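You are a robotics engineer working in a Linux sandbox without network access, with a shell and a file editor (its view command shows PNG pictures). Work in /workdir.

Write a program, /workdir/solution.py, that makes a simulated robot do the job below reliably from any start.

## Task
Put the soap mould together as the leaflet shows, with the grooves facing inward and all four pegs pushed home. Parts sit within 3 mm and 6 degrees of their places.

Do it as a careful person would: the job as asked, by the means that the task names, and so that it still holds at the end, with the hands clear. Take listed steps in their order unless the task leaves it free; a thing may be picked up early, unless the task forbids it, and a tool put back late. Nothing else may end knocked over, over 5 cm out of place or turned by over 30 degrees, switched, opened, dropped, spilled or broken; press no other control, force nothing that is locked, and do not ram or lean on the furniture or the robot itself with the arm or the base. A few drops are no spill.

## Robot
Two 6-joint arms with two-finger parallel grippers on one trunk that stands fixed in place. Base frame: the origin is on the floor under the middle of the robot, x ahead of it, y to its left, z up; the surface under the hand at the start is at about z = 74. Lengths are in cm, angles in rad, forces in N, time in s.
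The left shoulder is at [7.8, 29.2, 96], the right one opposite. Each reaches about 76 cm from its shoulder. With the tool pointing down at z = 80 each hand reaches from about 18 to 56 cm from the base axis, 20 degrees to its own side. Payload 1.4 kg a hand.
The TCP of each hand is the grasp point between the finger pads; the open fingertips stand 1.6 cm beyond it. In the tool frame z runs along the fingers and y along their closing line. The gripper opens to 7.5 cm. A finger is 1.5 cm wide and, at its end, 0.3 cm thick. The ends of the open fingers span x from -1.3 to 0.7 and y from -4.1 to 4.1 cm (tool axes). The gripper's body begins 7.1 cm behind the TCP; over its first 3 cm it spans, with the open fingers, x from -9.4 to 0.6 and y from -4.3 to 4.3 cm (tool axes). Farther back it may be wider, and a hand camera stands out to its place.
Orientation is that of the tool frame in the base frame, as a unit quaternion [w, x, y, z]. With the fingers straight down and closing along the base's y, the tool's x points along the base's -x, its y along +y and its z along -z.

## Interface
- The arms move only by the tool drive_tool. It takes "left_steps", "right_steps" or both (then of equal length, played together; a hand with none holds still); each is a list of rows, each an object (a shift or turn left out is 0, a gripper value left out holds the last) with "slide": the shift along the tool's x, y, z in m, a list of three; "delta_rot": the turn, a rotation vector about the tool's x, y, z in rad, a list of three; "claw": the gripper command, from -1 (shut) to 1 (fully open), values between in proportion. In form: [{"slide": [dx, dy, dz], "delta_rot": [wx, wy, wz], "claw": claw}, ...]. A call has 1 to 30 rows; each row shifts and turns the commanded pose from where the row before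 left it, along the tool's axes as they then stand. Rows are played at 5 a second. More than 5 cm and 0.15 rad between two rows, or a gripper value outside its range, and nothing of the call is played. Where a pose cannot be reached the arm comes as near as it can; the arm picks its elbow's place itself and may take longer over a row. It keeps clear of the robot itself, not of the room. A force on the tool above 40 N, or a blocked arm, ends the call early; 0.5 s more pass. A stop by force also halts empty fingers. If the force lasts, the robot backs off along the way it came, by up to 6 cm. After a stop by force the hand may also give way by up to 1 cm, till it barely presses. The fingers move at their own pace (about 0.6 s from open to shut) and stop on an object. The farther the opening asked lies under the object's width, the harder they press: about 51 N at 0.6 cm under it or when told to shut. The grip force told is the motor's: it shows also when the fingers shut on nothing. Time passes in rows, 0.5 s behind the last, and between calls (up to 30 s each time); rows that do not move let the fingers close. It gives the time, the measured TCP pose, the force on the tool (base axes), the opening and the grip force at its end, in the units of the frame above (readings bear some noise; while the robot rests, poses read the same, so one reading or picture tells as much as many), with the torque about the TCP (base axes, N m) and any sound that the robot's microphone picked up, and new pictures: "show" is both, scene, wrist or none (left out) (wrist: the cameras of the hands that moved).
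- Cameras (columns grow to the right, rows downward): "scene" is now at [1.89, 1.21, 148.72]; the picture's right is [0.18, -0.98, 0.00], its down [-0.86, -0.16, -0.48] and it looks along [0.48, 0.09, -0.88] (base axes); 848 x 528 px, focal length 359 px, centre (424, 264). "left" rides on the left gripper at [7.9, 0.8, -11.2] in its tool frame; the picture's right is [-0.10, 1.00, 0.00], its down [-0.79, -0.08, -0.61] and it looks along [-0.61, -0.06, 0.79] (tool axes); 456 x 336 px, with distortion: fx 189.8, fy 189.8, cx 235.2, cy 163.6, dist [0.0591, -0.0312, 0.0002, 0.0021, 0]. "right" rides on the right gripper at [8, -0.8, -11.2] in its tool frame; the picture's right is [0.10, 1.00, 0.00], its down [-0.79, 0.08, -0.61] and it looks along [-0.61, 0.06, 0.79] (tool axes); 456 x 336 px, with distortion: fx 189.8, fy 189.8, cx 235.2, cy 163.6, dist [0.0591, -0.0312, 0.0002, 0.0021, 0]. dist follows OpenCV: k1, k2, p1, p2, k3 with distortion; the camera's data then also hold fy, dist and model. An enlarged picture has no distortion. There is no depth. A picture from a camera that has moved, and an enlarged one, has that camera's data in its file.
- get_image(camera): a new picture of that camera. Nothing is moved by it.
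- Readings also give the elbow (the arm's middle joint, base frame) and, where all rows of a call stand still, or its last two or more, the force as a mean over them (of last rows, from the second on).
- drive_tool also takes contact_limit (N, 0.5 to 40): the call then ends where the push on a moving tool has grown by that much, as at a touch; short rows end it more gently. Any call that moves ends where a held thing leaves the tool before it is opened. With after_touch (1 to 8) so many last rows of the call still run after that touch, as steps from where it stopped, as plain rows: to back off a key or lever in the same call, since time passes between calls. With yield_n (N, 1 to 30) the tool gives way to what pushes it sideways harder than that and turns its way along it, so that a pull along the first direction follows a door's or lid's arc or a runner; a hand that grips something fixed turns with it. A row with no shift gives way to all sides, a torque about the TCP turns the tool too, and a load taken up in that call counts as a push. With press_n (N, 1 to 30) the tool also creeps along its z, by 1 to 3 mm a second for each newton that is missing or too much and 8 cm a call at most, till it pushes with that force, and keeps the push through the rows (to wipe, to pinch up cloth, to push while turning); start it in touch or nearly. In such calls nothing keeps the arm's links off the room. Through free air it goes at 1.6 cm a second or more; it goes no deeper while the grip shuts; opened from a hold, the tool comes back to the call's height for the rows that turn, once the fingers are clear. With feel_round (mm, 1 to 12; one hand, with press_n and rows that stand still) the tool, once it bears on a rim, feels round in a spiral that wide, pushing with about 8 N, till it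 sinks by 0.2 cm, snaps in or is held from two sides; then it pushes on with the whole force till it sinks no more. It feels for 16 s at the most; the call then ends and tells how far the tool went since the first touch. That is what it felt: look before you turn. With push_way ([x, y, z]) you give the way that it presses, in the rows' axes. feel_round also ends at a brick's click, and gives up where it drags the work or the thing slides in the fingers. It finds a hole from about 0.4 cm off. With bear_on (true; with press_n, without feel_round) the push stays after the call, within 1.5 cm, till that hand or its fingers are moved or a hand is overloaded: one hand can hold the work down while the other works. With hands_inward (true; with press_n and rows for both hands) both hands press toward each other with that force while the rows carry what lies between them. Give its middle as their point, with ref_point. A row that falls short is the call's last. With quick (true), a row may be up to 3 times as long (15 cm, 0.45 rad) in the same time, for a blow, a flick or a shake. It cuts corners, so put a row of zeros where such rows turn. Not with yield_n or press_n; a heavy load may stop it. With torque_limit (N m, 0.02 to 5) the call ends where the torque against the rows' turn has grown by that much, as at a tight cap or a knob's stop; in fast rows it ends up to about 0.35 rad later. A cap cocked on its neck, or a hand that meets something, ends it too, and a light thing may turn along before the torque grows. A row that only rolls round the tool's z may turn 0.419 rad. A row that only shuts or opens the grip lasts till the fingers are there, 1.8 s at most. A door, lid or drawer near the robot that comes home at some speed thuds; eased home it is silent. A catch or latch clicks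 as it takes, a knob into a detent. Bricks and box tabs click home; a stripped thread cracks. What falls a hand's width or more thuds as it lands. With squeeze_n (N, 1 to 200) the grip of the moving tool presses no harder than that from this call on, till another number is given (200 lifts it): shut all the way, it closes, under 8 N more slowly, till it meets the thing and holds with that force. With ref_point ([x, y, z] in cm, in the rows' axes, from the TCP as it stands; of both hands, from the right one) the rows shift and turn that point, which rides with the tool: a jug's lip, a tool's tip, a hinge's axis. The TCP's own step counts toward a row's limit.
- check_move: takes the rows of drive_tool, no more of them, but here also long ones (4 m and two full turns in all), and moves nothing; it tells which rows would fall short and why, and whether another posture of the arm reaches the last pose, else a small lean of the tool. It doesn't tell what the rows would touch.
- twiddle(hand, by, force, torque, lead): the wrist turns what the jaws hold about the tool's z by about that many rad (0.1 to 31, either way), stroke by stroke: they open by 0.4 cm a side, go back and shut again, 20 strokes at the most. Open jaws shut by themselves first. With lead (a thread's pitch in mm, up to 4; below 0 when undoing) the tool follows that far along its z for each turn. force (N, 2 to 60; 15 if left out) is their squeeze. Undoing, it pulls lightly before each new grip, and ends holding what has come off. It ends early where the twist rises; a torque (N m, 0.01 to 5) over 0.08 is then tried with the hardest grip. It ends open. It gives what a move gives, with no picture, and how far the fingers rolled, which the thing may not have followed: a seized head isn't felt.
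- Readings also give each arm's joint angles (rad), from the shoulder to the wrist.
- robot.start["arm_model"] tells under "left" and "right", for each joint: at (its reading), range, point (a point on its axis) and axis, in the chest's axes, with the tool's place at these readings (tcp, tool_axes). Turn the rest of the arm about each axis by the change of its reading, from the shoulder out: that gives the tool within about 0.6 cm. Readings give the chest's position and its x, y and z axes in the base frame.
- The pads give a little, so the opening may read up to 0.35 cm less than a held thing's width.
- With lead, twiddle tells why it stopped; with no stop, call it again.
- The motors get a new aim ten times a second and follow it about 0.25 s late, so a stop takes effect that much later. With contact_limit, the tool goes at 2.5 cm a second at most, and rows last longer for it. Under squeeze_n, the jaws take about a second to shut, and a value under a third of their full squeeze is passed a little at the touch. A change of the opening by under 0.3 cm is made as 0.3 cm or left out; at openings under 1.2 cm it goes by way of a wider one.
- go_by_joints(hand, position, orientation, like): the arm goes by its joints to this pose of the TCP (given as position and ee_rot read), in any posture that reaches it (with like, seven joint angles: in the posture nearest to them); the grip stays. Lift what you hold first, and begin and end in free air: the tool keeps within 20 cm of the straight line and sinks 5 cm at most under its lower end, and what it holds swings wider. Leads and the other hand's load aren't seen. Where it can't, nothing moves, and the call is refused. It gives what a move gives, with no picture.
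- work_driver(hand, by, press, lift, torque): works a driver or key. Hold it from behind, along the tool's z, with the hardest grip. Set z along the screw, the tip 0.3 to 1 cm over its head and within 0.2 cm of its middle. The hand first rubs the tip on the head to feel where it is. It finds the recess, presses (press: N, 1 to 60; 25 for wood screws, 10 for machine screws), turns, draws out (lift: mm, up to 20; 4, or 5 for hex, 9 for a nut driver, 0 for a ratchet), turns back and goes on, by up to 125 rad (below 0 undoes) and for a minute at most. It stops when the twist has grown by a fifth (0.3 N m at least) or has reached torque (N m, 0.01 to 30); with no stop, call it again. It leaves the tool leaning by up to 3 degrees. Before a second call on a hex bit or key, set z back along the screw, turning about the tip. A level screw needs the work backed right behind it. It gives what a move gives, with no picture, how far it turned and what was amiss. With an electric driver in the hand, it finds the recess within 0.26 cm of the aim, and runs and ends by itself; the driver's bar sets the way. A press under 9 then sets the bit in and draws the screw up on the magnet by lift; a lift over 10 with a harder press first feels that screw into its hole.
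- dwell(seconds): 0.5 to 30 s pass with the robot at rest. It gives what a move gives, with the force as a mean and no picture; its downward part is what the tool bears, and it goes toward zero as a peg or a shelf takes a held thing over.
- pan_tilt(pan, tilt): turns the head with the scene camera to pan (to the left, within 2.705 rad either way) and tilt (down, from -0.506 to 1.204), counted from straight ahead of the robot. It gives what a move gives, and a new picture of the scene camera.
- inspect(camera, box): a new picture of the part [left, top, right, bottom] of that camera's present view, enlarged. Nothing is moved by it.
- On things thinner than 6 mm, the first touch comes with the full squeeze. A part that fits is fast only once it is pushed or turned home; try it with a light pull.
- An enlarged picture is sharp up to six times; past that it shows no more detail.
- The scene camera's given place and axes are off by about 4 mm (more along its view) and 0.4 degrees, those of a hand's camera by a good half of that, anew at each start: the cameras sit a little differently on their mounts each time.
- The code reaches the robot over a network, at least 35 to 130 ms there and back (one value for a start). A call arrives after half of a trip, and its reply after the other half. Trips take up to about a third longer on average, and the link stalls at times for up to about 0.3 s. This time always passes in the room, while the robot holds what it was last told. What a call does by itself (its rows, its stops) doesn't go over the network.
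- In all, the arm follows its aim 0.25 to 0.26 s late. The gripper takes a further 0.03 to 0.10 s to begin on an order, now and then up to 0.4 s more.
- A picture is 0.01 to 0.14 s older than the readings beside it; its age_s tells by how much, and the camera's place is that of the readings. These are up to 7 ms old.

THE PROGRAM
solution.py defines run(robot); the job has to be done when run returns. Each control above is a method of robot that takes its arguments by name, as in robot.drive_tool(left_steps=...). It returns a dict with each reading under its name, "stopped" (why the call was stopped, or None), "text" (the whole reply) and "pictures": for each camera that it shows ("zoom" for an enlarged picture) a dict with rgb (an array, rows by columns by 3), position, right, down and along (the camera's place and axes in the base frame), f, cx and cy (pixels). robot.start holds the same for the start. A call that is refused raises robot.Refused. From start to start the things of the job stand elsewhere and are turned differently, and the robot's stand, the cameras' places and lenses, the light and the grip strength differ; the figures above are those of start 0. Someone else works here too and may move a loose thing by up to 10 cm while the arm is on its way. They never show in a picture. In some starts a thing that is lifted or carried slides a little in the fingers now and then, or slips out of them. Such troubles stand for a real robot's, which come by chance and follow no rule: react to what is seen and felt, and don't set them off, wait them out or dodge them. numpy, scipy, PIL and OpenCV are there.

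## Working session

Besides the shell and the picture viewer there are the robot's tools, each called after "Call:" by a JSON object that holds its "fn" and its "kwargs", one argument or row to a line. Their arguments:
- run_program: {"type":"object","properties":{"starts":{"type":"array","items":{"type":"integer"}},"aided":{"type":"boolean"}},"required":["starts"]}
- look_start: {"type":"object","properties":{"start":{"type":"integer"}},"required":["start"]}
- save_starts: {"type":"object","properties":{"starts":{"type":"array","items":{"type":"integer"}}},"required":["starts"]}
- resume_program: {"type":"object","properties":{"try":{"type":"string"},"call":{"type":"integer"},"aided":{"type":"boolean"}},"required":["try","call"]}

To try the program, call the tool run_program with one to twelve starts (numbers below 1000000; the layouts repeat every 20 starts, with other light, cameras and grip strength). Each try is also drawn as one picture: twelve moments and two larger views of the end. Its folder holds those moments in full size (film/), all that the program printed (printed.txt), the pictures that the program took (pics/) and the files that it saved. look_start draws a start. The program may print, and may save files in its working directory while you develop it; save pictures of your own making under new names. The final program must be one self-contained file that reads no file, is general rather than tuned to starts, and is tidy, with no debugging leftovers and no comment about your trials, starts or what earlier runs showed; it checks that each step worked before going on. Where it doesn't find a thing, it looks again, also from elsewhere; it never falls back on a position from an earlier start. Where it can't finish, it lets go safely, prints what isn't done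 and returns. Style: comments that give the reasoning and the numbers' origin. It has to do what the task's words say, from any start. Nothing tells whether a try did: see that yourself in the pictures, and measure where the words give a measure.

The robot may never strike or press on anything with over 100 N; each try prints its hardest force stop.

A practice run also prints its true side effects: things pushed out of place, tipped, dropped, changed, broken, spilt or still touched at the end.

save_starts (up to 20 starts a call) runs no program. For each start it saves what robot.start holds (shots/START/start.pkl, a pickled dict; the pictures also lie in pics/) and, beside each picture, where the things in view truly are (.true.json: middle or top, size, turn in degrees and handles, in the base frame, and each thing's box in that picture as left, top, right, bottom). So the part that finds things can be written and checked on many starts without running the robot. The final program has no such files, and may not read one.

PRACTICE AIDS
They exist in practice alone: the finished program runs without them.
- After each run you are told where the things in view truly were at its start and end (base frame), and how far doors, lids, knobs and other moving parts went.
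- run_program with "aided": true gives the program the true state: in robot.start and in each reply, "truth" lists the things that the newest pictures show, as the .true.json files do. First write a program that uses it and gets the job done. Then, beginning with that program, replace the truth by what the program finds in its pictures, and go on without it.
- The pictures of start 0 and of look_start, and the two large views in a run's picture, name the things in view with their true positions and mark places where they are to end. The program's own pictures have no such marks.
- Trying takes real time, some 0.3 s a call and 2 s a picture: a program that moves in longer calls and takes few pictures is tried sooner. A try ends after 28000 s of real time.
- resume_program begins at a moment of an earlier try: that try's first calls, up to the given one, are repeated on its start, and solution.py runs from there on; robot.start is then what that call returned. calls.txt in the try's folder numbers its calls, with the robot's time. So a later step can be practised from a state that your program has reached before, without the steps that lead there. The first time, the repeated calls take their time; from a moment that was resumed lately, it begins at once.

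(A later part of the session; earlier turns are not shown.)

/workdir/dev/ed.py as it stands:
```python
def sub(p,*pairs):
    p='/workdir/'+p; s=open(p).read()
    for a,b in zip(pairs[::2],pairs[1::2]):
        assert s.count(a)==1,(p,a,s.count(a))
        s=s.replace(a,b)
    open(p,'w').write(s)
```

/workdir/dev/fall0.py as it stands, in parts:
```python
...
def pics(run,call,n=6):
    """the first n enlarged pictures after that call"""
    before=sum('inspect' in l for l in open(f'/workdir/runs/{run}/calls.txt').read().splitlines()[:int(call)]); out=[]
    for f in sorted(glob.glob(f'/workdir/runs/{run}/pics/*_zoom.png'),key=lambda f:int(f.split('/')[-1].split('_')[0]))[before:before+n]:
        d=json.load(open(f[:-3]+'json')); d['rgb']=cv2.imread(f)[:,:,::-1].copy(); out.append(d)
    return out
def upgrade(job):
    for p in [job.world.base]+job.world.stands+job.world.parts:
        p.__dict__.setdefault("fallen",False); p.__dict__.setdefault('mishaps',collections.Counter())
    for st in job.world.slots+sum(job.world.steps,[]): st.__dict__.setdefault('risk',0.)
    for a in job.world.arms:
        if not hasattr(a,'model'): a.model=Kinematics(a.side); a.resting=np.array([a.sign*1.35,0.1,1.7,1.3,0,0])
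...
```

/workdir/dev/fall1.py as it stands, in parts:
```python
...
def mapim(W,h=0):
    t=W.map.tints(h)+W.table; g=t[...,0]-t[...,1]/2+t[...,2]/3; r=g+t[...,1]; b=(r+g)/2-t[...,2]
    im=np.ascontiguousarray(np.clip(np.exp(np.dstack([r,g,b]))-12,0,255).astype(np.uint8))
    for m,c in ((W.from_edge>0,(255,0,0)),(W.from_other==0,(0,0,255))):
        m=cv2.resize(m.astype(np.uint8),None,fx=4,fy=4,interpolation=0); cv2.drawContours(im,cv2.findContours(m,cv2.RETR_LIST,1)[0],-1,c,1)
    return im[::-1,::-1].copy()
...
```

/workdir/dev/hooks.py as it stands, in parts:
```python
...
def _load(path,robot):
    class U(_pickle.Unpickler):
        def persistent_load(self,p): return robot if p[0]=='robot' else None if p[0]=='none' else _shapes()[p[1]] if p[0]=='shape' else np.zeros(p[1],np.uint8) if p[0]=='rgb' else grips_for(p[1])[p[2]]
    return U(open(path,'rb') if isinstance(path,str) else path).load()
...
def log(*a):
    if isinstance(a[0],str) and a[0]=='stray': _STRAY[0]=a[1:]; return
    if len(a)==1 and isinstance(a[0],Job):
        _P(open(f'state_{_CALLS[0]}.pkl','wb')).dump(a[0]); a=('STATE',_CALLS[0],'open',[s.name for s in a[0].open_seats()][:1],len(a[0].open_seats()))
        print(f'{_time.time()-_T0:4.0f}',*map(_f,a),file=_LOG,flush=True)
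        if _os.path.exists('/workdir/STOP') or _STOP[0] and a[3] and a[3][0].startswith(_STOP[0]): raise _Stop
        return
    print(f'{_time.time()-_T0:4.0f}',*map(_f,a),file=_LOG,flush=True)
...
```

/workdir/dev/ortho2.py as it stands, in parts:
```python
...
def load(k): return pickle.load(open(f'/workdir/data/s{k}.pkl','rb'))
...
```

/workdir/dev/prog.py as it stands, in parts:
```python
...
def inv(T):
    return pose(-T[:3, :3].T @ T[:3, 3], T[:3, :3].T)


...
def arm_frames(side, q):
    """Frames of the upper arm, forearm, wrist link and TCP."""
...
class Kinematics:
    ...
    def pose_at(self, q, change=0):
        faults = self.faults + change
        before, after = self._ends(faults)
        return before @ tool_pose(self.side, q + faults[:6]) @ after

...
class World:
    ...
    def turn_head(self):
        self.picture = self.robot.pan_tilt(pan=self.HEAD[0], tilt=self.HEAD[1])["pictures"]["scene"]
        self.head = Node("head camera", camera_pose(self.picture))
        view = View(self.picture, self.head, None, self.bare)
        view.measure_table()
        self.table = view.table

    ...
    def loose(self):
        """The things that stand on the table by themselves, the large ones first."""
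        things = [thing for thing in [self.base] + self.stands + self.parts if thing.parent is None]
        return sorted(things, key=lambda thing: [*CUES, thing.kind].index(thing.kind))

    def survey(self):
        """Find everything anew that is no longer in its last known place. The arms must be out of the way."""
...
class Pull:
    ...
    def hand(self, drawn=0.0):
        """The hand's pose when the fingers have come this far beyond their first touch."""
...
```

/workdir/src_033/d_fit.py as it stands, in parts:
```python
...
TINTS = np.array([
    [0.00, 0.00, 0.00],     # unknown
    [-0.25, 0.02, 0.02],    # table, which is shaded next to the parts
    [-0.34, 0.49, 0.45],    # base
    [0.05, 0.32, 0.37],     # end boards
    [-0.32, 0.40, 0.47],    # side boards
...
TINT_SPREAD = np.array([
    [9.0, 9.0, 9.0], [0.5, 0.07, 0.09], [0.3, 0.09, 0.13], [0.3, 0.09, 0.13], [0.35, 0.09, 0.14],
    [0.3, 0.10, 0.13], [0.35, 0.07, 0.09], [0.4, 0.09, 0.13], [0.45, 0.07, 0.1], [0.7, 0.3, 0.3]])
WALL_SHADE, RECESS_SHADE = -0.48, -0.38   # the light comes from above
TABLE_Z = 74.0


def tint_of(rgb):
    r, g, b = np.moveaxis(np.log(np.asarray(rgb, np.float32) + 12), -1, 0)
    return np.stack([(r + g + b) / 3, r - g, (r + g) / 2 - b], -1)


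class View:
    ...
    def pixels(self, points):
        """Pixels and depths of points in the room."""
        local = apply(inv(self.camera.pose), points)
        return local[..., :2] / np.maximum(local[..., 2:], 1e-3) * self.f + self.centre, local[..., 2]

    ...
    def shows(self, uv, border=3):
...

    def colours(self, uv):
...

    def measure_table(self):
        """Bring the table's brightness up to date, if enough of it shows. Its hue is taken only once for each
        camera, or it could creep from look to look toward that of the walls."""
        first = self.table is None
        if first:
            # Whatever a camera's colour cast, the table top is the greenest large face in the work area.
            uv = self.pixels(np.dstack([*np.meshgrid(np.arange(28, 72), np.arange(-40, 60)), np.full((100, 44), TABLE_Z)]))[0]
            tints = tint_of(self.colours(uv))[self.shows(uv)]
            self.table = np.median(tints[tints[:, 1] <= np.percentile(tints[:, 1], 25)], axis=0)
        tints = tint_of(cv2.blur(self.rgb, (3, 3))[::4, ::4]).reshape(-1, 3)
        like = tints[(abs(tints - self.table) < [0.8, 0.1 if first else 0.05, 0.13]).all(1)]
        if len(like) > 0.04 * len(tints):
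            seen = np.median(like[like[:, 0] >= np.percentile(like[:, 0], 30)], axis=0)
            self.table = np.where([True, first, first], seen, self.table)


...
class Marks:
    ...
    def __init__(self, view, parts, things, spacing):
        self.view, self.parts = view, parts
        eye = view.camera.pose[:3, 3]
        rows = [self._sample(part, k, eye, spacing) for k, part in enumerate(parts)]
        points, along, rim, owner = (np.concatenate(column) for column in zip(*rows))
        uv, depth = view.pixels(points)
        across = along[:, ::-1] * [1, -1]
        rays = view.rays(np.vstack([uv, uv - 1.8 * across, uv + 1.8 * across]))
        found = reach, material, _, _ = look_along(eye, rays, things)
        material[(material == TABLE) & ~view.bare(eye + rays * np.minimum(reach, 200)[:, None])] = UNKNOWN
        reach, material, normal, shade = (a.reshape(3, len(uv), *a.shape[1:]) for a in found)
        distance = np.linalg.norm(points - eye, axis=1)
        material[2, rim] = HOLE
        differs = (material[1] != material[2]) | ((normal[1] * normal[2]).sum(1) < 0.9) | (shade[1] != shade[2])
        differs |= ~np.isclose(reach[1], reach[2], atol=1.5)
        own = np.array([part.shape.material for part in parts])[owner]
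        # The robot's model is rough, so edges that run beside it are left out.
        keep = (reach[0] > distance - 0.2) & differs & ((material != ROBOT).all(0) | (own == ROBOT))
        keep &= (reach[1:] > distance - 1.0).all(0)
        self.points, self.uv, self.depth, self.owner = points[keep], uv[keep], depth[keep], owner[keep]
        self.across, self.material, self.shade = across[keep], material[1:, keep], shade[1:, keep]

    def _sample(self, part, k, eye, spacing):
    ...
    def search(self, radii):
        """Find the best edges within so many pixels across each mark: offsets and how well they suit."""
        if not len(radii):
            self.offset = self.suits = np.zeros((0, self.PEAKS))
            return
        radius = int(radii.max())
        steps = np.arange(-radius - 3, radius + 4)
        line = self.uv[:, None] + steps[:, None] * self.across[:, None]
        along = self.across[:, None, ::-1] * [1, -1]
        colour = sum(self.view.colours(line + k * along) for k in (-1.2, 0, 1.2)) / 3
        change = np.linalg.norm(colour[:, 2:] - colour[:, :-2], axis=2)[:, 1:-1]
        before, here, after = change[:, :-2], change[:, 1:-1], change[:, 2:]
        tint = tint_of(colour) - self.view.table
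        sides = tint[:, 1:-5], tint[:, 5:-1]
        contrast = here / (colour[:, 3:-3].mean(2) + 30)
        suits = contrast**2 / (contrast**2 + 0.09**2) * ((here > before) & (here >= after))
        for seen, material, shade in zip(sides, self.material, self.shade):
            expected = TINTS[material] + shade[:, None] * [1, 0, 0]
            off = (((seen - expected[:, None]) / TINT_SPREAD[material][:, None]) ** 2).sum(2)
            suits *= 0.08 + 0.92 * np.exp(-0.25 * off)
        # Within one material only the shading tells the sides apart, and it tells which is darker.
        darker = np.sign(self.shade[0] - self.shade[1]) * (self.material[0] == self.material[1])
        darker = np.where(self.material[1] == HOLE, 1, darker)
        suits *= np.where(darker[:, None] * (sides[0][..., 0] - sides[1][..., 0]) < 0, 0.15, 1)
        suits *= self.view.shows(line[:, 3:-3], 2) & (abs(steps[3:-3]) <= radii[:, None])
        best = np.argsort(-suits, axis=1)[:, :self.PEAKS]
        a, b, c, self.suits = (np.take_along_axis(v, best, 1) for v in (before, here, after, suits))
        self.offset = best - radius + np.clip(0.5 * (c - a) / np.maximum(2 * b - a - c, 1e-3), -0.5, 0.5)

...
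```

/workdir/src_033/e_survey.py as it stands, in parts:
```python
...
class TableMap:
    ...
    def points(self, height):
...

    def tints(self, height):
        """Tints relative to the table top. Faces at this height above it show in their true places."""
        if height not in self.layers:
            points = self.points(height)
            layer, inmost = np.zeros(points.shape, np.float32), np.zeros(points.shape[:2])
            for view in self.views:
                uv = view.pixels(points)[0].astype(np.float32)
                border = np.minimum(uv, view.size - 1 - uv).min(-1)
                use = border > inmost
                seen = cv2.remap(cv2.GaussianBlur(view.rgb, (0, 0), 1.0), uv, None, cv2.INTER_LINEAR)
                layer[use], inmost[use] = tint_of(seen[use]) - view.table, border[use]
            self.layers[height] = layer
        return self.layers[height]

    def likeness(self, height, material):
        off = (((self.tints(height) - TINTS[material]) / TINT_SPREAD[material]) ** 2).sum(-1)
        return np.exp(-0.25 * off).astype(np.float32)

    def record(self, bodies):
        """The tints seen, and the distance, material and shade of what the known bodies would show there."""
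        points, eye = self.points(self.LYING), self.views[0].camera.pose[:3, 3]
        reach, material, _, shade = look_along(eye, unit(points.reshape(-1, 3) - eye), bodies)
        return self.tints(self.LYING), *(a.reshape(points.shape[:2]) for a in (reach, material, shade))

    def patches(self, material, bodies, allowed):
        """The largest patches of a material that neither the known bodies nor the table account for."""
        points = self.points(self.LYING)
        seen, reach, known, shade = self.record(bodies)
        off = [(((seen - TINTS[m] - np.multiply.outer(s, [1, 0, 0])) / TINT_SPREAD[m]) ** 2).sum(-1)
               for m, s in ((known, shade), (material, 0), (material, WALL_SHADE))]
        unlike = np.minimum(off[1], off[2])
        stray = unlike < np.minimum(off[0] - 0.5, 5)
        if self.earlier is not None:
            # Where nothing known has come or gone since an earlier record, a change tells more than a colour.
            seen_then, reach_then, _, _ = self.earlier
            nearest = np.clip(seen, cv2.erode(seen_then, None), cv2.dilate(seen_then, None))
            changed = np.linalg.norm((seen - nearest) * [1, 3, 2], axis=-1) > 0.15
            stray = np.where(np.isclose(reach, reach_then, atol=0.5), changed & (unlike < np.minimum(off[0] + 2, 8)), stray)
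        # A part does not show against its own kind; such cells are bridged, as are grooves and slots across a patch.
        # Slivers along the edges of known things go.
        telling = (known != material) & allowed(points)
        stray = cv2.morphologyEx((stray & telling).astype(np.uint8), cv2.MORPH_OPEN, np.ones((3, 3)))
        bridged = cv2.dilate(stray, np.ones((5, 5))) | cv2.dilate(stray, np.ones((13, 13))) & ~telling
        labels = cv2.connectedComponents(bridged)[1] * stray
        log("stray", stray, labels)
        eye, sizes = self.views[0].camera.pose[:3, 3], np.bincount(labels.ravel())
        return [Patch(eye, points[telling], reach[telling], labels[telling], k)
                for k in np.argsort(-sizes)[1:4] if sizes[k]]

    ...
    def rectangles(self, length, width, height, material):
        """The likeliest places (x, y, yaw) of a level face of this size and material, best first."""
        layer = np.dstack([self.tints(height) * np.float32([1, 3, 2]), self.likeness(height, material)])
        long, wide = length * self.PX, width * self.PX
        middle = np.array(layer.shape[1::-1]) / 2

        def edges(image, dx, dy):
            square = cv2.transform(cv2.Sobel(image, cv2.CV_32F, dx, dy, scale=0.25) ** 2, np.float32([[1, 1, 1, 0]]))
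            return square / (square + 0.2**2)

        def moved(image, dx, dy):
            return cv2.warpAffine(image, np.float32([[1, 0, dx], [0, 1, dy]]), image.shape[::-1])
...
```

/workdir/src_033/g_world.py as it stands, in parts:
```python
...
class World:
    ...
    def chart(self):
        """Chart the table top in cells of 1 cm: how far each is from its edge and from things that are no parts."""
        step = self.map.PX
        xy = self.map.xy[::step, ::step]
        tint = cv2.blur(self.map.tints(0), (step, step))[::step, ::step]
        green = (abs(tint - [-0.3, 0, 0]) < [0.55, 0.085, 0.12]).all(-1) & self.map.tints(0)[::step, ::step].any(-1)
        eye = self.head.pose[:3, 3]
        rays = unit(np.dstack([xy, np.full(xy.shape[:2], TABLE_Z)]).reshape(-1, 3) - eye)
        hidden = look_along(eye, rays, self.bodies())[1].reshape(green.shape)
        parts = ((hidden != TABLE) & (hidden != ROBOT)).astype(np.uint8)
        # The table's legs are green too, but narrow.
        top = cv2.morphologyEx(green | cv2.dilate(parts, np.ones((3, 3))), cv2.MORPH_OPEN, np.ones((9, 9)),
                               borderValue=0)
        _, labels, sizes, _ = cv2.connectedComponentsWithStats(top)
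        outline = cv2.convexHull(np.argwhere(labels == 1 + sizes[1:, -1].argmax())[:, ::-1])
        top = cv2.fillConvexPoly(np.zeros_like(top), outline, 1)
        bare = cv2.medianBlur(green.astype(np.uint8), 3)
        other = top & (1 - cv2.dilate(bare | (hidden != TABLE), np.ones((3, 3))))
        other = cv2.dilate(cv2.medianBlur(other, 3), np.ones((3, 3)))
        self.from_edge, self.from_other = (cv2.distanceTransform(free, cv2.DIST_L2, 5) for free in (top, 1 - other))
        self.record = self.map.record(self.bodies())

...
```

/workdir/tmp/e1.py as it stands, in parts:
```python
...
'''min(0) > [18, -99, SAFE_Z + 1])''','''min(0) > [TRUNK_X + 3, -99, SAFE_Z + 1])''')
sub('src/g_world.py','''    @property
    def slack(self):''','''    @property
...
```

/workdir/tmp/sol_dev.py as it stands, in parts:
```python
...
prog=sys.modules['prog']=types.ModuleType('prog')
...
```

```bash
cd /workdir && cat src/i_hands.py
```

```text
# ---------------------------------------------------------------------------
# Handling: travelling, taking a part, and bringing it into a seat by sight.
# ---------------------------------------------------------------------------

class Handling:
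    TRIES = 14, 6               # at getting a part past the rim of its seat, and at getting it on inside

    def __init__(self, world):
        self.world, self.parked, self.wary = world, set(), True

    # -- travelling ---------------------------------------------------------

    @staticmethod
    def outline(arm):
        """Corners of the hand and its load, in the hand's frame."""
        nodes = [arm.hand] + arm.fingers + [arm.load] * (arm.load is not None)
        return np.vstack([apply(inv(arm.hand.pose) @ node.pose, node.shape.vertices) for node in nodes])

    @staticmethod
    def raised(arm, T, rise):
        """T lifted straight up by so much, or as far as the arm reaches."""
        rises = np.linspace(max(rise, 0), 0, 25)
        poses = shifted(np.tile(T, (len(rises), 1, 1)), np.outer(rises, UP))
        margin = arm.model.margin(poses, least_bend=0.12)
        return poses[(margin >= min(0.02, margin.max())).argmax()]

    def travel(self, arm, goal, opening=None):
        """Go up and swing over everything on the table, to stop above the goal."""
        if arm.model.margin(self.raised(arm, goal, 12), least_bend=0.12) < -0.02:
            raise Trouble(f"a pose is out of the {arm.side} arm's reach")
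        for other in self.world.arms:
            if other is not arm:
                self.park(other)
        self._swing(arm, goal, opening)

    def park(self, arm):
        if arm not in self.parked:
            self._swing(arm, arm.model.pose_at(arm.resting), None)
            self.parked.add(arm)

    def _swing(self, arm, goal, opening):
        self.parked.discard(arm)
        outline, world = self.outline(arm), self.world
        above = np.array([self.raised(arm, T, SAFE_Z - apply(T, outline)[:, 2].min()) for T in (arm.hand.pose, goal)])
        least, most = arm.model.ranges
        first, last = np.clip(arm.model.joints_for(above), least, most)

        def between(share, lift, fold):
            # Turning the shoulder lifts the hand even at full stretch; bending the elbow draws it in.
            q = first + (last - first) * share + np.array([0, -lift, 0, 0, 0, 0]) \
                + fold * np.sin(np.pi * share) * np.array([0, -0.55, 1, -0.45, 0, 0])
            return np.clip(q, least + 0.01, most - 0.01)

        def clear(lift, fold):
            points = np.array([apply(arm.model.pose_at(between(share, lift, fold)), outline)
                               for share in np.linspace(0, 1, 13)])
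            low = points[2:-2][points[2:-2, :, 2] < TABLE_Z + 30]
            return points[..., 2].min() > SAFE_Z - 0.4, world.charted(world.from_other, low).min(initial=9) > 0

        for fold in (0, 0.35, 0.7):
            lift = next((lift for lift in np.arange(0, 0.4, 0.025) if clear(lift, fold)[0]), 0.4)
            if clear(lift, fold)[1]:
                break
        poses = arm.straight(arm.aim, tool_pose(arm.side, first), 2.5)
        if lift:
            poses += arm.swung(first, between(0, lift, fold))
        poses += arm.spaced(lambda share: tool_pose(arm.side, between(share, lift, fold)))
        if lift:
            poses += arm.swung(between(1, lift, fold), last)
        self.check(arm, arm.play(poses, opening))
        self.check_free(arm)

    @staticmethod
    def check(arm, stopped):
        if arm.lost_load:
            raise Trouble(f"the {arm.load.name} is no longer in the {arm.side} hand")
        if stopped:
            raise Trouble(f"the {arm.side} arm stopped: {stopped}")

    @staticmethod
    def check_free(arm):
        """A free hand comes to rest within about 4 mm of its command."""
        distance, angle = apart(arm.aim, arm.reading)
        if distance > 1.0 or angle > 3 * DEG:
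            # The robot cuts a command short, without saying so, where the arm would meet its body.
            arm.start_afresh()
            raise Trouble(f"something holds the {arm.side} hand back")

    def go(self, arm, *goals, row_cm=1.5):
        """A straight move through free air."""
        short = apart(arm.hand.pose, goals[-1])[0] < 1
        self.check(arm, arm.move(*goals, row_cm=row_cm))
        self.check_free(arm)
        if short:
            arm.learn_sag()

    # -- looking ------------------------------------------------------------

    def look(self, arm, middle, doubts, close_ups=(), head_f=1300, starts=10, pressing=False):
        """Measure the hand, and the frames in doubts, with the hand's camera and the head's. A hand that is pressing
        on something bends away from its readings."""
        world = self.world
        views = [world.hand_view(arm)]
        views += [world.hand_view(arm, point, 2.2) for point in close_ups
                  if views[0].shows(views[0].pixels(point)[0], -15)]
        views.append(world.head_view(middle, head_f))
        near = [thing for thing in world.things() if thing.shape.gap(apply(inv(thing.pose), [middle]))[0] < 18]
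        far, fits = bool(arm.unseen > 15), []
        for more, starts in [(0, 40 if far else starts), (0.2, 60)] + [(1.0, 120)] * far:
            # A right match has a support of 0.2 to 0.6 in the hand's view, a match with the wrong edges about 0.1.
            doubt = arm.doubt() + (more + 0.08 * pressing) * doubt_of(1, 2.5)
            fits.append(Fit(views, near or [world.base], world.bodies(), {arm.hand: doubt, **doubts},
                            starts, rounds=4, load=arm.load))
            fits[-1].undo()
            if fits[-1].support(view=0)[0] > (0.3 if far else 0.17):
                break
            log("weak", *fits[-1].support(view=0))
        fit = max(fits, key=lambda fit: fit.support(view=0)[0] - 0.02 * fits.index(fit))
        # Someone may have moved a thing. Right after a survey only those that are measured are held to this.
        for thing in world.loose():
            support, count = fit.support(*world.group(thing))
            if count > 40 and support < (0.2 if thing in doubts else 0.12 * self.wary) * thing.plainness:
                log("missing", thing.name, support, count, fit)
                thing.found = not thing.fallen
                raise Trouble(f"the {thing.name} is not where it was")
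        support, count = fit.support(world.base, *(thing for thing in near if thing.plainness == 1), view=0)
        if count > 40 and support < 0.15:
            log("lost", support, count, fit)
            raise Trouble(f"the {arm.side} hand's camera does not show what it should")
        fit.redo()
        arm.seen()
        return fit

    def look_at(self, arm, thing, share=0.4):
        """Measure the hand against a thing that is not held; share is 1 if that has not been seen for a while."""
        root = thing.chain()[-1]
        if self.world.holder(thing):
            doubts = {thing: share * doubt_of(0.3, 1.5)}
        else:
            doubts = {root: share * root.doubt(0.3, 1.2), **self.world.play_in(root, share)}
        doubts.setdefault(thing, doubt_of([0.1, 0.06, 0.06], [1.5, 0.5, 0.4]))
        return self.look(arm, apply(thing.pose, thing.shape.bounds.mean(0)), doubts)

    def look_at_load(self, arm, seat, slid=0.1, swung=0.3, pressing=False):
        """Measure the load against the seat. Since the last look it may have slid along the fingers (cm) and swung
        between the pads (degrees); held by a round piece, it swings more easily."""
        part, before = arm.load, arm.grasp.local
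        swing = swung + 1.5 * (part.kind == "peg")
        doubts = {arm.grasp: doubt_of([0.03 + 0.1 * slid + 0.01 * swung, 0.03, slid], [0.4, swing, 0.3])}
        if arm.grip.rough:
            doubts = {arm.grasp: doubt_of(slid, 1 + 10 * slid)}
        if seat.parent is not None:
            shoved = 2.0 if pressing and seat.sideways else 1.0
            doubts[seat.parent] = flat_doubt(0.12 * shoved, 0.4 * shoved)
            doubts.update(self.world.play_in(seat.parent, min(3 * slid, 1)))
        for holder in seat.holders:
            holder.part.pose = holder.nominal
            doubts[holder.part] = doubt_of([0.07, 0.07, 0.001], [0.3, 0.01, 0.2])
        reach = 0.9 * part.shape.bounds[1, 0]
        ends = [apply(part.pose, [s * reach, 0, 1]) for s in (BOTH if reach > 1 else [0])]
        fit = self.look(arm, apply(part.pose, [0, 0, 1]), doubts, ends, head_f=60000 / (2 * reach + 14),
                        starts=40 if swung > 1 else 10, pressing=pressing)
        support, count = fit.support(part)
        if support < 0.2 * part.plainness and count > 10 and (not pressing or seat.short_by(part) > seat.depth - 0.5):
            # A wide search finds some match anywhere, so it is believed only if that is plainly the better one.
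            wide = Fit(fit.views, [part], self.world.bodies(), {arm.grasp: doubt_of([0.5, 0.05, 0.8], [1, 10, 1])}, 80, 4)
            log("wide", support, *wide.support(), own_step(before, arm.grasp.local), wide)
            if wide.support()[0] < max(1.7 * support, 0.25 * part.plainness):
                wide.undo()
        arm.grip.pose = inv(part.pose) @ arm.hand.pose
        return fit

    def get_acquainted(self, arm):
        """First look over the base: how far off the readings are, and where the camera truly sits on the hand."""
        world, root = self.world, ARM_ROOT[arm.side]
        toward = world.base.pose[:3, 3] + [0, arm.sign * 12, 0] - root
        out = unit(toward * [1, 1, 0])
        place = root * [1, 1, 0] + out * min(toward @ out, 42) + UP * TABLE_Z
        for opening in (FULL_OPENING, 4.0, 6.0):
            self.travel(arm, pose(place, downward(np.arctan2(-out[1], -out[0]), 10 * DEG)), opening)
            self.look(arm, place, {})
            seen_at = arm.camera.pose
            view = world.hand_view(arm, arm.hand.pose[:3, 3], 2.2)
            arm.camera.local = arm.mount
            fit = Fit([view], arm.fingers, world.bodies(), {arm.camera: doubt_of(0.25, 0.15)}, starts=40, rounds=4)
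            log("mount", own_step(arm.mount, arm.camera.local), *fit.support(), fit)
            arm.hand.pose = seen_at @ inv(arm.camera.local)
            arm.model.learn(arm.joints, arm.hand.pose, 1.0)
            if fit.support()[0] > 0.33:
                break
        arm.acquainted = True

    def look_round(self):
        """Look for lost things across the table with the hands' cameras, which so see behind what hides them from the head."""
        world = self.world
        for arm, heading in itertools.product(world.arms, np.array([-20, 10, 40]) * DEG):
            if arm.load is None and arm.acquainted and not all(thing.found for thing in world.loose()):
                place = ARM_ROOT[arm.side] * [1, 1, 0] + rot_z(arm.sign * heading)[:, 0] * 42 + UP * (TABLE_Z + 15)
                self.travel(arm, pose(place, downward(arm.sign * (heading + np.pi / 2), 0)), FULL_OPENING)
                view = self.look(arm, place * [1, 1, 0] + UP * TABLE_Z, {}).views[0]
                world.search_all(TableMap([view]))

    # -- taking -------------------------------------------------------------

    def come_down(self, arm, thing, goal, opening):
        """Bring the empty hand over a thing and then down to the pose goal(), which follows that thing."""
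        if self.world.holder(thing):
            self._swing(arm, backed_off(goal(), Handover.WAIT), opening)
        else:
            self.travel(arm, backed_off(goal()), opening)
        self.look_at(arm, thing, 1.0)
        for _ in range(3):
            self.go(arm, backed_off(goal()), row_cm=2.5)
            self.look_at(arm, thing)
            distance, angle = apart(backed_off(goal()), arm.hand.pose)
            if distance < 0.6 and angle < 2 * DEG:
                break
        for _ in range(3):
            self.go(arm, goal(), row_cm=1.0)
            self.look_at(arm, thing)
            distance, angle = apart(goal(), arm.hand.pose)
            if distance < 0.25 and angle < 1 * DEG:
                break

    def seize(self, hop):
        arm, part, grip = hop.arm, hop.part, hop.grip

        def on(frame):
            return frame.pose @ pose(R=rot_z(hop.start)) @ grip.pose

        def goal():
            # A part that leans in its stand is set upright by the closing fingers.
            upright = on(part.seat if part.parent in self.world.stands else part)
            return upright @ pose(own_step(upright, on(part))[:3] * [1, 0, 1])

        self.come_down(arm, part, goal, grip.opening)
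        off = own_step(on(part), arm.hand.pose)
        arm.set_opening(0)
        if not grip.width - 0.45 < arm.gap < grip.span + 0.25:
            gap = arm.gap
            if gap < grip.width / 2 and not self.world.holder(part):
                self.world.lose(part)
            arm.set_opening(grip.opening)
            self.go(arm, backed_off(arm.hand.pose), row_cm=1.0)
            raise Trouble(f"the fingers closed to {gap:.1f} cm on the {part.name}")
        if part.seat is not None:
            part.seat.release()
        # The pads centre the part and turn it parallel to themselves.
        arm.load, arm.grip = part, copy.copy(grip)
        arm.grip.pose = grip.shut_to(arm.gap) @ pose(off[:3] * [1, 0, 1], rot_y(off[4]))
        arm.grasp.local = pose(grip.pad)
        part.ride_on(arm.grasp)
        part.pose = arm.hand.pose @ inv(arm.grip.pose)

    def take(self, hop):
        seat = hop.part.seat
        self.seize(hop)
        way, depth = (UP, 0.0) if seat is None else (seat.pose[:3, :3] @ seat.way, seat.depth)
        self.go(hop.arm, shifted(hop.arm.hand.pose, way * (depth + 0.8)), row_cm=0.8)

    def hand_over(self, plan):
        """Pick up a lying part, if it is not yet held, and pass it upright to the other hand."""
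        giver, part = plan.give.arm, plan.part
        if giver.load is None:
            self.take(plan.give)
        air = Seat("the air", part.kind, None, plan.place)
        self.travel(giver, plan.place @ giver.grip.pose)
        self.look_at_load(giver, air, 0.35, 2.0)
        self.go(giver, plan.place @ giver.grip.pose)
        try:
            self.seize(plan.take)
        except Trouble:
            plan.take.arm.move(backed_off(plan.take.arm.hand.pose, plan.WAIT))
            self.park(plan.take.arm)
            raise
        giver.load = None
        giver.set_opening(giver.grip.opening + 0.8)
        self.go(giver, backed_off(giver.hand.pose, plan.WAIT))
        self.park(giver)

    def pull(self, pull):
        """Draw a thing nearer. Returns whether it is found about where it should have slid to."""
        arm, thing, distance = pull.arm, pull.thing, pull.distance
        self.come_down(arm, thing, lambda: pull.hand(-pull.BEHIND), pull.opening)
        touch, command, drawn = pull.hand(), pull.hand(-pull.BEHIND), -pull.BEHIND
        while drawn < distance - 0.4:
            # The wrist gives way, which lifts the fingertips; each step makes up for that.
            off = step_between(touch, arm.hand.pose)[:3]
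            command = shifted(command, pull.way * min(distance - drawn, 1.2) - UP * 0.7 * off[2])
            self.check(arm, arm.move(command, row_cm=0.6))
            drawn = step_between(touch, arm.hand.pose)[:3] @ pull.way
            log("pulled", drawn, off[2], arm.force)
            if apart(command, arm.hand.pose)[0] > 6:
                break
        free = pull.hand(drawn - pull.BEHIND)
        thing.pose = pull.outcome(max(drawn, 0))
        self.go(arm, shifted(free, UP * 0.3), backed_off(free))
        views = [self.world.head_view(thing.pose[:3, 3], 1100)]
        thing.found = self.world.fit_alone(thing, views, 1.0, 5, starts=60)[0] > self.world.BORNE_OUT
        return thing.found

    # -- placing ------------------------------------------------------------

    @staticmethod
    def hand_at(hop, out, aside=(0, 0, 0)):
        """The hand's pose with its load that far short of home."""
        seat, place = hop.seat, pose(hop.seat.way * out + aside)
        if seat.sideways and out < 0:
            # A push from the side bends the wrist, 28 cm up. Bending it the other way keeps the board upright.
            place = pose(UP * 28 + aside, rot_x(-out / 28)) @ pose(UP * -28)
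        return seat.pose @ place @ pose(R=rot_z(hop.turn)) @ hop.arm.grip.pose

    def put(self, hop):
        """Bring the load into the hop's seat and let go. Returns whether it is right home."""
        arm, part, seat, entry = hop.arm, hop.part, hop.seat, hop.seat.depth + 0.3
        self.travel(arm, self.hand_at(hop, 0, seat.approach))
        views = self.look_at_load(arm, seat, 0.35, 1.0).views
        if part.kind in GROOVES and groove_sign(part, views, self.world.bodies()) < -0.3:
            part.pose = part.pose @ pose(R=rot_z(np.pi))
            arm.grip.pose = inv(part.pose) @ arm.hand.pose
            raise Trouble(f"the {part.name} has its grooves the other way")
        low = self.hand_at(hop, 0, seat.approach)
        self.go(arm, self.raised(arm, low, arm.hand.pose[2, 3] - low[2, 3] - 1.5), low, row_cm=2.0)
        self.look_at_load(arm, seat, 0.15)
        try:
            if seat.depth:
                self.go(arm, self.hand_at(hop, entry, UP * 0.15 * seat.sideways), row_cm=0.5)
                self.look_at_load(arm, seat)
            home = self.work_in(hop)
        except Trouble:
            if not arm.lost_load:
                self.back_out(hop)
            raise
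        self.let_go(arm, seat)
        return home

    def back_out(self, hop):
        """Draw the load clear of its seat. One that is well in, or does not come, is left there instead, for with
        it the hand would carry off half the mould."""
        arm, seat = hop.arm, hop.seat
        if seat.short_by(hop.part) > seat.depth / 2:
            stopped = arm.move(self.hand_at(hop, seat.depth + 0.8))
            if not stopped and apart(arm.aim, arm.reading)[0] < 1.0:
                return
        self.let_go(arm, seat)

    def press_home(self, hop):
        """Take hold of a part that stands proud of its seat and push it in."""
        self.seize(hop)
        try:
            self.look_at_load(hop.arm, hop.seat)
            self.work_in(hop)
        finally:
            self.let_go(hop.arm, hop.seat)

    def work_in(self, hop):
        """Move the load home in stages. The fits are about as close as the arm's scatter, so a part may catch on a
        rim; it is then drawn back and tried again a little to one side. Returns whether it is right home."""
        arm, part, seat = hop.arm, hop.part, hop.seat
        # The arm yields 1 cm to 25 N from below but to 2.5 N from the side; `give` makes a firm, harmless push.
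        # Stages of 1.56 times that also meet the second rim of a short divider, half way down, with that push.
        give = 1.5 if seat.sideways else 0.55
        enough = 4 if seat.sideways else 20     # N; the base slides at about 5
        stages = [*np.arange(seat.depth - give, 0, -1.56 * give), -0.6 * give]
        hover = UP * 0.05 * seat.sideways       # a side board slides more easily just off the base
        across = np.array([[1, 0, 0], np.cross(seat.way, [1, 0, 0]) * (0.5 if seat.sideways else 1)])
        stage, failures = sum(out > max(seat.short_by(part), 0) for out in stages), collections.Counter()
        again, harder = False, 0.0
        while stage < len(stages):
            out, tries, at_rim = stages[stage], failures[stage], stage == 0 and seat.depth > 0
            if tries > self.TRIES[not at_rim] / (1 + (out < 0)) and seat.short_by(part) < min(seat.depth / 2, 0.9):
                # So near home the part stays put, and a fresh grip may do what this one cannot.
                return False
            if tries > self.TRIES[not at_rim]:
                raise Trouble(f"the {part.name} does not go into its seat")
            # The tries spread out like the seeds of a sunflower. Inside the seat it takes more to shift the part,
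            # and one that sticks there is pushed harder, if there is force to spare.
            radius = (0.045 if at_rim else 0.11) * np.sqrt(max(tries - 1, 0))
            aside = hover + radius * np.array([np.cos(2.4 * tries), np.sin(2.4 * tries)]) @ across
            spare = arm.force @ seat.pose[:3, :3] @ seat.way < enough
            harder = min(harder + 0.18 * spare, 0.55) if again and not at_rim else 0.0
            if again:
                back = min(np.inf if at_rim else seat.short_by(part) + 0.6 * give, seat.depth + 0.3)
                self.check(arm, arm.move(self.hand_at(hop, back, aside), row_cm=give))
                if at_rim:
                    arm.learn_sag()
            self.check(arm, arm.move(self.hand_at(hop, out - harder, aside), row_cm=0.6 * give))
            # Caught at one end, a part swings between the pads under some 5 N, and the hand hardly lags.
            allowed = seat.slack if out < 0 else out + 0.6 * give
            if out < 0 or stage < 2 or seat.short_by(part) > allowed - 0.1:
                self.look_at_load(arm, seat, 0.08, 3, pressing=True)
            log("stage", out, "try", tries, "short", seat.short_by(part), own_step(self.hand_at(hop, out), arm.hand.pose), arm.force)
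            again = seat.short_by(part) > allowed
            if again and seat.short_by(part) > max(seat.depth - 0.8, seat.depth / 2):
                stage = 0
            failures[stage] += again
            stage += not again
        return True

    def let_go(self, arm, seat):
        part, grip = arm.load, arm.grip
        # The push is taken off first, or the hand would spring on when the fingers open.
        arm.move(shifted(arm.hand.pose, seat.pose[:3, :3] @ seat.way * -0.05))
        arm.set_opening(grip.opening)
        arm.load, part.fallen = None, False
        part.ride_on(None)
        if seat.parent is None:
            part.pose = pose([*part.pose[:2, 3], seat.pose[2, 3]], rot_z(yaw_of(part.pose)))
        else:
            part.pose = seat.pose
            seat.take(part)
        self.go(arm, backed_off(arm.hand.pose), row_cm=1.0)
        self.look_at(arm, part, 0.4 if seat.parent is self.world.base else 1.0)
        log("let go", part.name, own_step(seat.pose, part.pose))

    def lay_down(self, arm):
        """The last resort: lower the load on to a free stretch of the table, the way it was taken, and let go."""
        part, grip, obstacles = arm.load, arm.grip, Obstacles(self.world, [arm.load])
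        turned = part.shape.vertices @ grip.attitude.T
        hovering = pose([*-turned[:, :2].mean(0), 0.6 - turned[:, 2].min()], grip.attitude)
        places = sorted((seat.pose @ hovering for seat in free_places(self.world, part)),
                        key=lambda T: -arm.model.margin(T @ grip.pose))
        hand = next(T @ grip.pose for T in places if obstacles.room_for_part(T, part.shape) > 0.5
                    and obstacles.lets_in(T @ grip.pose, grip.opening, 0.4))
        self.travel(arm, hand)
        arm.move(hand, shifted(hand, UP * -0.6))
        arm.set_opening(grip.opening)
        self.world.lose(part)
        arm.load = None
        self.go(arm, backed_off(arm.hand.pose))
```

```bash
cd /workdir && cp -r src src_034 && cat > dev/e.py <<'E'
from ed import sub
sub('src/d_fit.py',
'''TABLE_Z = 74.0


def tint_of(rgb):
    r, g, b = np.moveaxis(np.log(np.asarray(rgb, np.float32) + 12), -1, 0)
    return np.stack([(r + g + b) / 3, r - g, (r + g) / 2 - b], -1)
''','''TO_TINT = np.float32([[1 / 3, 1 / 3, 1 / 3], [1, -1, 0], [0.5, 0.5, -1]]).T
FROM_TINT = np.linalg.inv(TO_TINT)
BRIGHTEST = 247                           # grain and blur leave an overexposed colour channel a little under 255
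TABLE_Z = 74.0


def tint_of(rgb):
    return np.log(np.asarray(rgb, np.float32) + 12) @ TO_TINT


def excess(tint, clipped, expected):
    """By how much a tint exceeds another. Its clipped colour channels are taken to be as bright as suits the rest."""
    off = (tint - expected) @ FROM_TINT
    level = (off * ~clipped).sum(-1, keepdims=True) / np.maximum((~clipped).sum(-1, keepdims=True), 1)
    return np.where(clipped, np.maximum(off, level), off) @ TO_TINT


def unlikeness(tint, clipped, material, shade=0.0):
    """The squared distance of a tint from that of a material, counted in the spreads of that material."""
    expected = TINTS[material] + np.multiply.outer(shade, [1, 0, 0])
    return ((excess(tint, clipped, expected) / TINT_SPREAD[material]) ** 2).sum(-1)
''',
'''            # Whatever a camera's colour cast, the table top is the greenest large face in the work area.
            uv = self.pixels(np.dstack([*np.meshgrid(np.arange(28, 72), np.arange(-40, 60)), np.full((100, 44), TABLE_Z)]))[0]
            tints = tint_of(self.colours(uv))[self.shows(uv)]
            self.table = np.median(tints[tints[:, 1] <= np.percentile(tints[:, 1], 25)], axis=0)
        tints = tint_of(cv2.blur(self.rgb, (3, 3))[::4, ::4]).reshape(-1, 3)
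        like = tints[(abs(tints - self.table) < [0.8, 0.1 if first else 0.05, 0.13]).all(1)]
        if len(like) > 0.04 * len(tints):
            seen = np.median(like[like[:, 0] >= np.percentile(like[:, 0], 30)], axis=0)
            self.table = np.where([True, first, first], seen, self.table)
''','''            # The foot of each camera's picture shows the robot's own dark grey, which serves as a grey card.
            width, height = self.size
            card = self.rgb[height * 4 // 5:, width * 2 // 5:width * 3 // 5]
            self.table = np.median(tint_of(card), axis=(0, 1)) + [0.8, -0.13, 0.06]
        rgb = cv2.blur(self.rgb, (3, 3))[::4, ::4].reshape(-1, 3)
        off = excess(tint_of(rgb), rgb > BRIGHTEST, self.table)
        like = off[(abs(off) < [0.8, 0.05, 0.13]).all(1)]
        if len(like) > 0.04 * len(off):
            self.table = self.table + np.median(like[like[:, 0] >= np.percentile(like[:, 0], 30)], axis=0) * [1, first, first]
''',
'''        tint = tint_of(colour) - self.view.table
        sides = tint[:, 1:-5], tint[:, 5:-1]
''','''        tint, sides = tint_of(colour) - self.view.table, (np.s_[:, 1:-5], np.s_[:, 5:-1])
''',
'''        for seen, material, shade in zip(sides, self.material, self.shade):
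            expected = TINTS[material] + shade[:, None] * [1, 0, 0]
            off = (((seen - expected[:, None]) / TINT_SPREAD[material][:, None]) ** 2).sum(2)
''','''        for side, material, shade in zip(sides, self.material, self.shade):
            off = unlikeness(tint[side], colour[side] > BRIGHTEST, material[:, None], shade[:, None])
''',
'''(sides[0][..., 0] - sides[1][..., 0]) < 0''','''(tint[sides[0]] - tint[sides[1]])[..., 0] < 0''')
sub('src/e_survey.py',
'''        """Tints relative to the table top. Faces at this height above it show in their true places."""
''','''        """Tints relative to the table top, and which colour channels are clipped. Faces at this height above the
        table show in their true places."""
''',
'''            layer, inmost = np.zeros(points.shape, np.float32), np.zeros(points.shape[:2])
''','''            layer, clipped, inmost = np.zeros(points.shape, np.float32), np.zeros(points.shape, bool), 0 * points[..., 0]
''',
'''                layer[use], inmost[use] = tint_of(seen[use]) - view.table, border[use]
            self.layers[height] = layer
''','''                layer[use], clipped[use], inmost[use] = tint_of(seen[use]) - view.table, seen[use] > BRIGHTEST, border[use]
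            self.layers[height] = layer, clipped
''',
'''    def likeness(self, height, material):
        off = (((self.tints(height) - TINTS[material]) / TINT_SPREAD[material]) ** 2).sum(-1)
        return np.exp(-0.25 * off).astype(np.float32)

''','',
'''        return self.tints(self.LYING), *(''','''        return self.tints(self.LYING)[0], *(''',
'''        off = [(((seen - TINTS[m] - np.multiply.outer(s, [1, 0, 0])) / TINT_SPREAD[m]) ** 2).sum(-1)
               for m, s in ((known, shade), (material, 0), (material, WALL_SHADE))]
''','''        off = [unlikeness(*self.tints(self.LYING), *look) for look in ((known, shade), (material, 0), (material, WALL_SHADE))]
''',
'''        layer = np.dstack([self.tints(height) * np.float32([1, 3, 2]), self.likeness(height, material)])
''','''        tints, clipped = self.tints(height)
        layer = np.dstack([tints * [1, 3, 2], np.exp(-0.25 * unlikeness(tints, clipped, material))]).astype(np.float32)
''')
sub('src/g_world.py',
'''        tint = cv2.blur(self.map.tints(0), (step, step))[::step, ::step]
        green = (abs(tint - [-0.3, 0, 0]) < [0.55, 0.085, 0.12]).all(-1) & self.map.tints(0)[::step, ::step].any(-1)
''','''        tints, clipped = self.map.tints(0)
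        off = cv2.blur(excess(tints, clipped, [-0.3, 0, 0]), (step, step))
        green = ((abs(off) < [0.55, 0.085, 0.12]).all(-1) & tints.any(-1))[::step, ::step]
''')
E
python dev/e.py; grep -n "tints(\|tint_of\|likeness" src/*.py dev/hooks*.py dev/build.py 2>/dev/null | grep -v "^src/[de]_" ; cat dev/replay.py dev/data.py; ls dev
```

```text
src/g_world.py:134:        tints = tint_of(view.colours(uv.reshape(3, -1, 2))) * [1, 3, 2]
src/g_world.py:425:        tints, clipped = self.map.tints(0)
# replay.py RUN N... : redo looks offline with the present source
import sys,types,pickle,io,glob,os,time
sys.path.insert(0,'/workdir/dev'); import build
prog=sys.modules['prog']=types.ModuleType('prog'); os.chdir('/workdir/tmp')
exec(compile(build.source(False)+'\n'+open('/workdir/dev/viz.py').read().split('def campose')[0]+open('/workdir/dev/hooks.py').read(),'prog','exec'),prog.__dict__)
from prog import *
np.set_printoptions(precision=2,suppress=True,linewidth=170)
class R:
    def inspect(s,**k): return {'pictures':{'zoom':s.pics.pop(0)}}
def state(run,n):
    r=R(); f=open(f'/workdir/runs/{run}/pre{int(n):03d}.pkl','rb'); S=prog._load(f,r)
    r.pics=[{**p,'rgb':cv2.imdecode(p['rgb'],1)} for p in pickle.load(f)]; return S
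if __name__=='__main__':
    for n in sys.argv[2:]:
        h,arm,middle,doubts,a,k=state(sys.argv[1],n); t0=time.time()
        first=next(iter(doubts),None)
        if first in h.world.stands: doubts={first:doubts[first],**h.world.play_in(first)}
        before={d:d.local for d in doubts}
        try:
            fit=h.look(arm,middle,doubts,*a,**k)
            for d in doubts: print(d.name,prog._f(own_step(before[d],d.local)),np.round(fit.support(d if d in fit.parts else arm.load),2))
        except Trouble as e: print(e)
        print(f'{time.time()-t0:.1f}s')
from lib import *
def load(k): return pickle.load(open(f'/workdir/data/s{k}.pkl','rb'))
KIND={'soap mould base':('base',0,.9),'mould end board':('end board',90,3.6),'mould side board':('side board',180,2.5),'long divider':('long divider',0,2.5),'top batten':('batten',0,.65),'short divider':('short divider',90,2.5),'mould peg':('peg',0,3.7)}
def truths(tr):
    out=[]
    for t in tr:
        if t['name'] in KIND:
            k,dy,h=KIND[t['name']]; m=t['centre']; out.append((k,pose([m[0],m[1],m[2]-h],rot_z((t['yaw']+dy)*DEG))))
    return out
def views_of(k):
    D=load(k); S=dict(D)['scene']; cam=Node('head',campose(S)); V=[]
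    base=table_tint(S['rgb'])
    for n,p in D:
        if n=='tile':
            t=table_tint(p['rgb']); V.append(View(p,Node('zoom',inv(cam.pose)@campose(p),None,cam),base if t is None else t))
    return cam,V,D
__pycache__
ba.py
base0.py
bench.py
build.py
cal0.py
cal1.py
cal2.py
callmap.py
chart0.py
chk.py
cover.sh
cover0.py
cover1.py
cover2.py
data.py
det0.py
det1.py
drops.json
drops.sh
e.py
ed.py
err0.py
err1.py
err2.py
expo.py
fake.py
fall0.py
fall1.py
fall2.py
fall2.sh
fing.py
ghost.py
gr.py
hooks.py
inner.py
job0.py
kin0.py
lags.py
lay.py
lg.sh
lib.py
mont.py
one.py
ortho.py
ortho2.py
peg12.py
plan0.py
prog.py
pull0.py
q.py
replay.py
shapes_p.py
stat1.py
stat2.py
sysid.py
t1.py
thick.py
two.py
viz.py
```

```bash
cd /workdir/dev && sed -i 's/t=W.map.tints(h)+W.table/t=W.map.tints(h)[0]+W.table/' fall1.py && cat > first.py <<'E'
# first survey of recorded runs: python first.py RUN...
from fall1 import *
import re
def first(run):
    r=R(); job=prog._load(f'/workdir/runs/{run}/state_0.pkl',r); upgrade(job); w=job.world; r.pics=pics(run,0,6)
    f=sorted(glob.glob(f'/workdir/runs/{run}/pics/*_scene.png'))[1]; d=json.load(open(f[:-3]+'json')); d['rgb']=cv2.imread(f)[:,:,::-1].copy()
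    g=float(os.environ.get('GAIN',1))
    for p in r.pics+[d]: p['rgb']=np.clip(p['rgb']*g,0,255).astype(np.uint8)
    r.pan_tilt=lambda **k:{'pictures':{'scene':d}}
    for a in w.arms:
        a.hand.local=a.model.pose_at(a.resting)
        for n,f in zip(a.links,arm_frames(a.side,a.resting)): n.local=f
    w.turn_head(); w.survey(); return w
if __name__=='__main__':
    for run in sys.argv[1:]:
        prog._LOG=io.StringIO(); t0=time.time(); w=first(run)
        print(run,w.table,re.findall(r'search \D+(?:\d )?(\d\.\d\d)',prog._LOG.getvalue()),[t.name for t in w.loose() if not t.found],f'{time.time()-t0:.0f}s',flush=True)
        cv2.imwrite('/workdir/tmp/a.png',cv2.resize(mapim(w),None,fx=2,fy=2)[...,::-1])
E
python first.py 033_start85 034_start5002; grep search ../runs/033_start85/log.txt | head -10 | awk '{printf "%s %s ", $4,$5; print $6}' | tr '\n' ';'
```

```text
033_start85 [ 5.   -0.15  0.08] ['0.69', '0.63', '0.64', '0.57', '0.61', '0.65', '0.62', '0.79', '0.73', '0.61'] [] 19s
034_start5002 [ 5.62 -0.15  0.01] ['0.77', '0.49', '0.59', '0.52', '0.55', '0.60', '0.38', '0.81', '0.80', '0.59'] [] 19s
0.69 False [40.58;rack 0.63 False;rack 0.64 False;board 1 0.57;board 2 0.61;board 1 0.65;board 2 0.62;1 0.80 False;2 0.73 False;block 0.61 False;
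```

View /workdir/tmp/a.png

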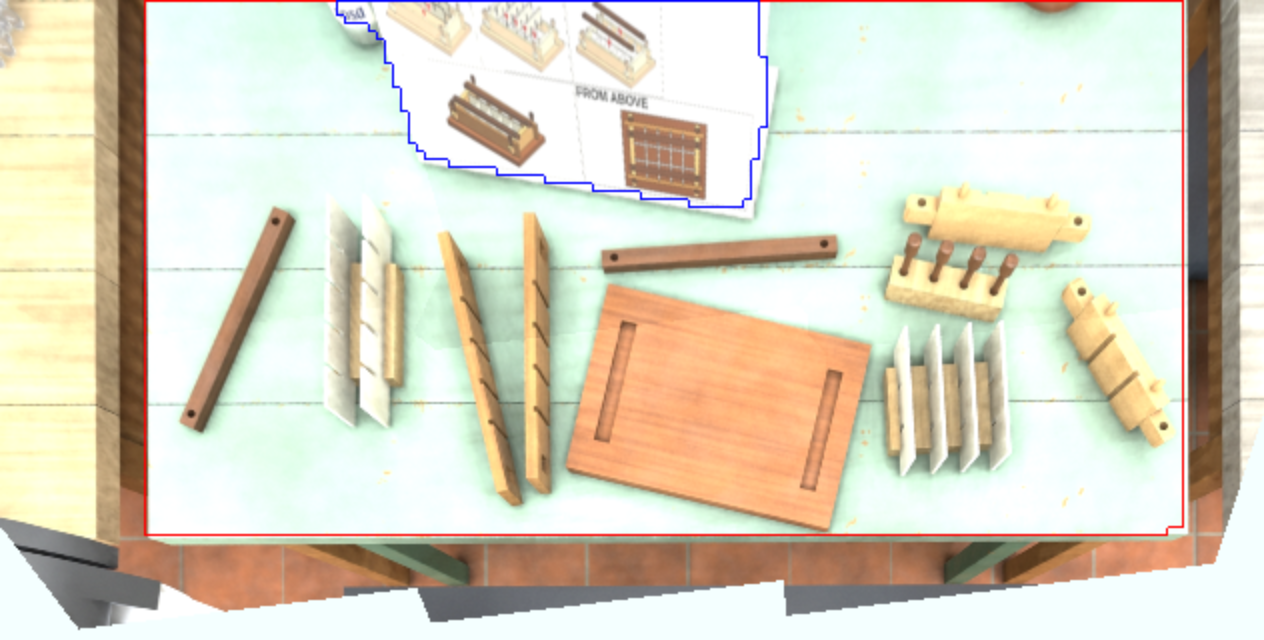

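```bash
cd /workdir && cat > dev/e.py <<'E'
from ed import sub
sub('src/d_fit.py',
'''def unlikeness(tint, clipped, material, shade=0.0):
    """The squared distance of a tint from that of a material, counted in the spreads of that material."""
    expected = TINTS[material] + np.multiply.outer(shade, [1, 0, 0])
    return ((excess(tint, clipped, expected) / TINT_SPREAD[material]) ** 2).sum(-1)
''','''def shaded(material, shade):
    return TINTS[material] + np.multiply.outer(shade, [1, 0, 0])


def unlikeness(tint, clipped, material, shade=0.0):
    """The squared distance of a tint from that of a material, counted in the spreads of that material."""
    return ((excess(tint, clipped, shaded(material, shade)) / TINT_SPREAD[material]) ** 2).sum(-1)
''',
'''        keep &= (reach[1:] > distance - 1.0).all(0)
''','''        keep &= (reach[1:] > distance - 1.0).all(0)
        # An overexposed camera shows no edge between two pale faces.
        keep &= (shaded(material[1:], shade[1:]) + view.table - tint_of([BRIGHTEST] * 3))[..., 0].min(0) < 0
''')
E
python dev/e.py; cd dev; (for g in 1.4 1.8 2.3; do GAIN=$g python first.py 033_start85 033_start90; done > ../tmp/o1 2>&1 &) ; python first.py 034_start5002; for g in 0.5 0.3; do GAIN=$g python first.py 033_start85 033_start90; done; sleep 45; cat ../tmp/o1
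```

```text
034_start5002 [ 5.62 -0.15  0.01] ['0.77', '0.49', '0.59', '0.52', '0.55', '0.60', '0.38', '0.81', '0.80', '0.59'] [] 24s
033_start85 [ 4.38 -0.14  0.07] ['0.58', '0.61', '0.64', '0.47', '0.54', '0.64', '0.60', '0.76', '0.71', '0.60'] [] 23s
033_start90 [ 4.46 -0.1   0.09] ['0.68', '0.61', '0.62', '0.53', '0.51', '0.57', '0.63', '0.71', '0.84', '0.62'] [] 24s
033_start85 [ 3.96 -0.13  0.07] ['0.34', '0.57', '0.60', '0.33', '0.30', '0.56', '0.52', '0.59', '0.54', '0.49', '0.30'] ['side board 2'] 24s
033_start90 [ 4.04 -0.1   0.08] ['0.42', '0.58', '0.60', '0.38', '0.37', '0.50', '0.54', '0.56', '0.70', '0.53'] [] 24s
033_start85 [ 5.32 -0.16  0.08] ['0.67', '0.64', '0.61', '0.57', '0.57', '0.65', '0.60', '0.75', '0.68', '0.59'] [] 23s
033_start90 [ 5.4  -0.11  0.09] ['0.75', '0.62', '0.60', '0.57', '0.56', '0.62', '0.58', '0.72', '0.70', '0.56'] [] 22s
033_start85 [ 5.63 -0.12  0.06] ['0.61', '0.50', '0.48', '0.49', '0.49', '0.58', '0.54', '0.66', '0.58', '0.52'] [] 23s
033_start90 [ 5.68 -0.11  0.07] ['0.69', '0.34', '0.47', '0.51', '0.51', '0.59', '0.57', '0.64', '0.62', '0.47'] [] 24s
033_start85 [ 5.83 -0.16  0.06] ['0.59', '0.53', '0.48', '0.46', '0.45', '0.57', '0.59', '0.62', '0.53', '0.48'] [] 25s
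033_start90 [ 5.91 -0.12  0.07] ['0.62', '0.60', '0.50', '0.42', '0.41', '0.60', '0.59', '0.68', '0.61', '0.05', '0.05'] ['peg block'] 21s
```

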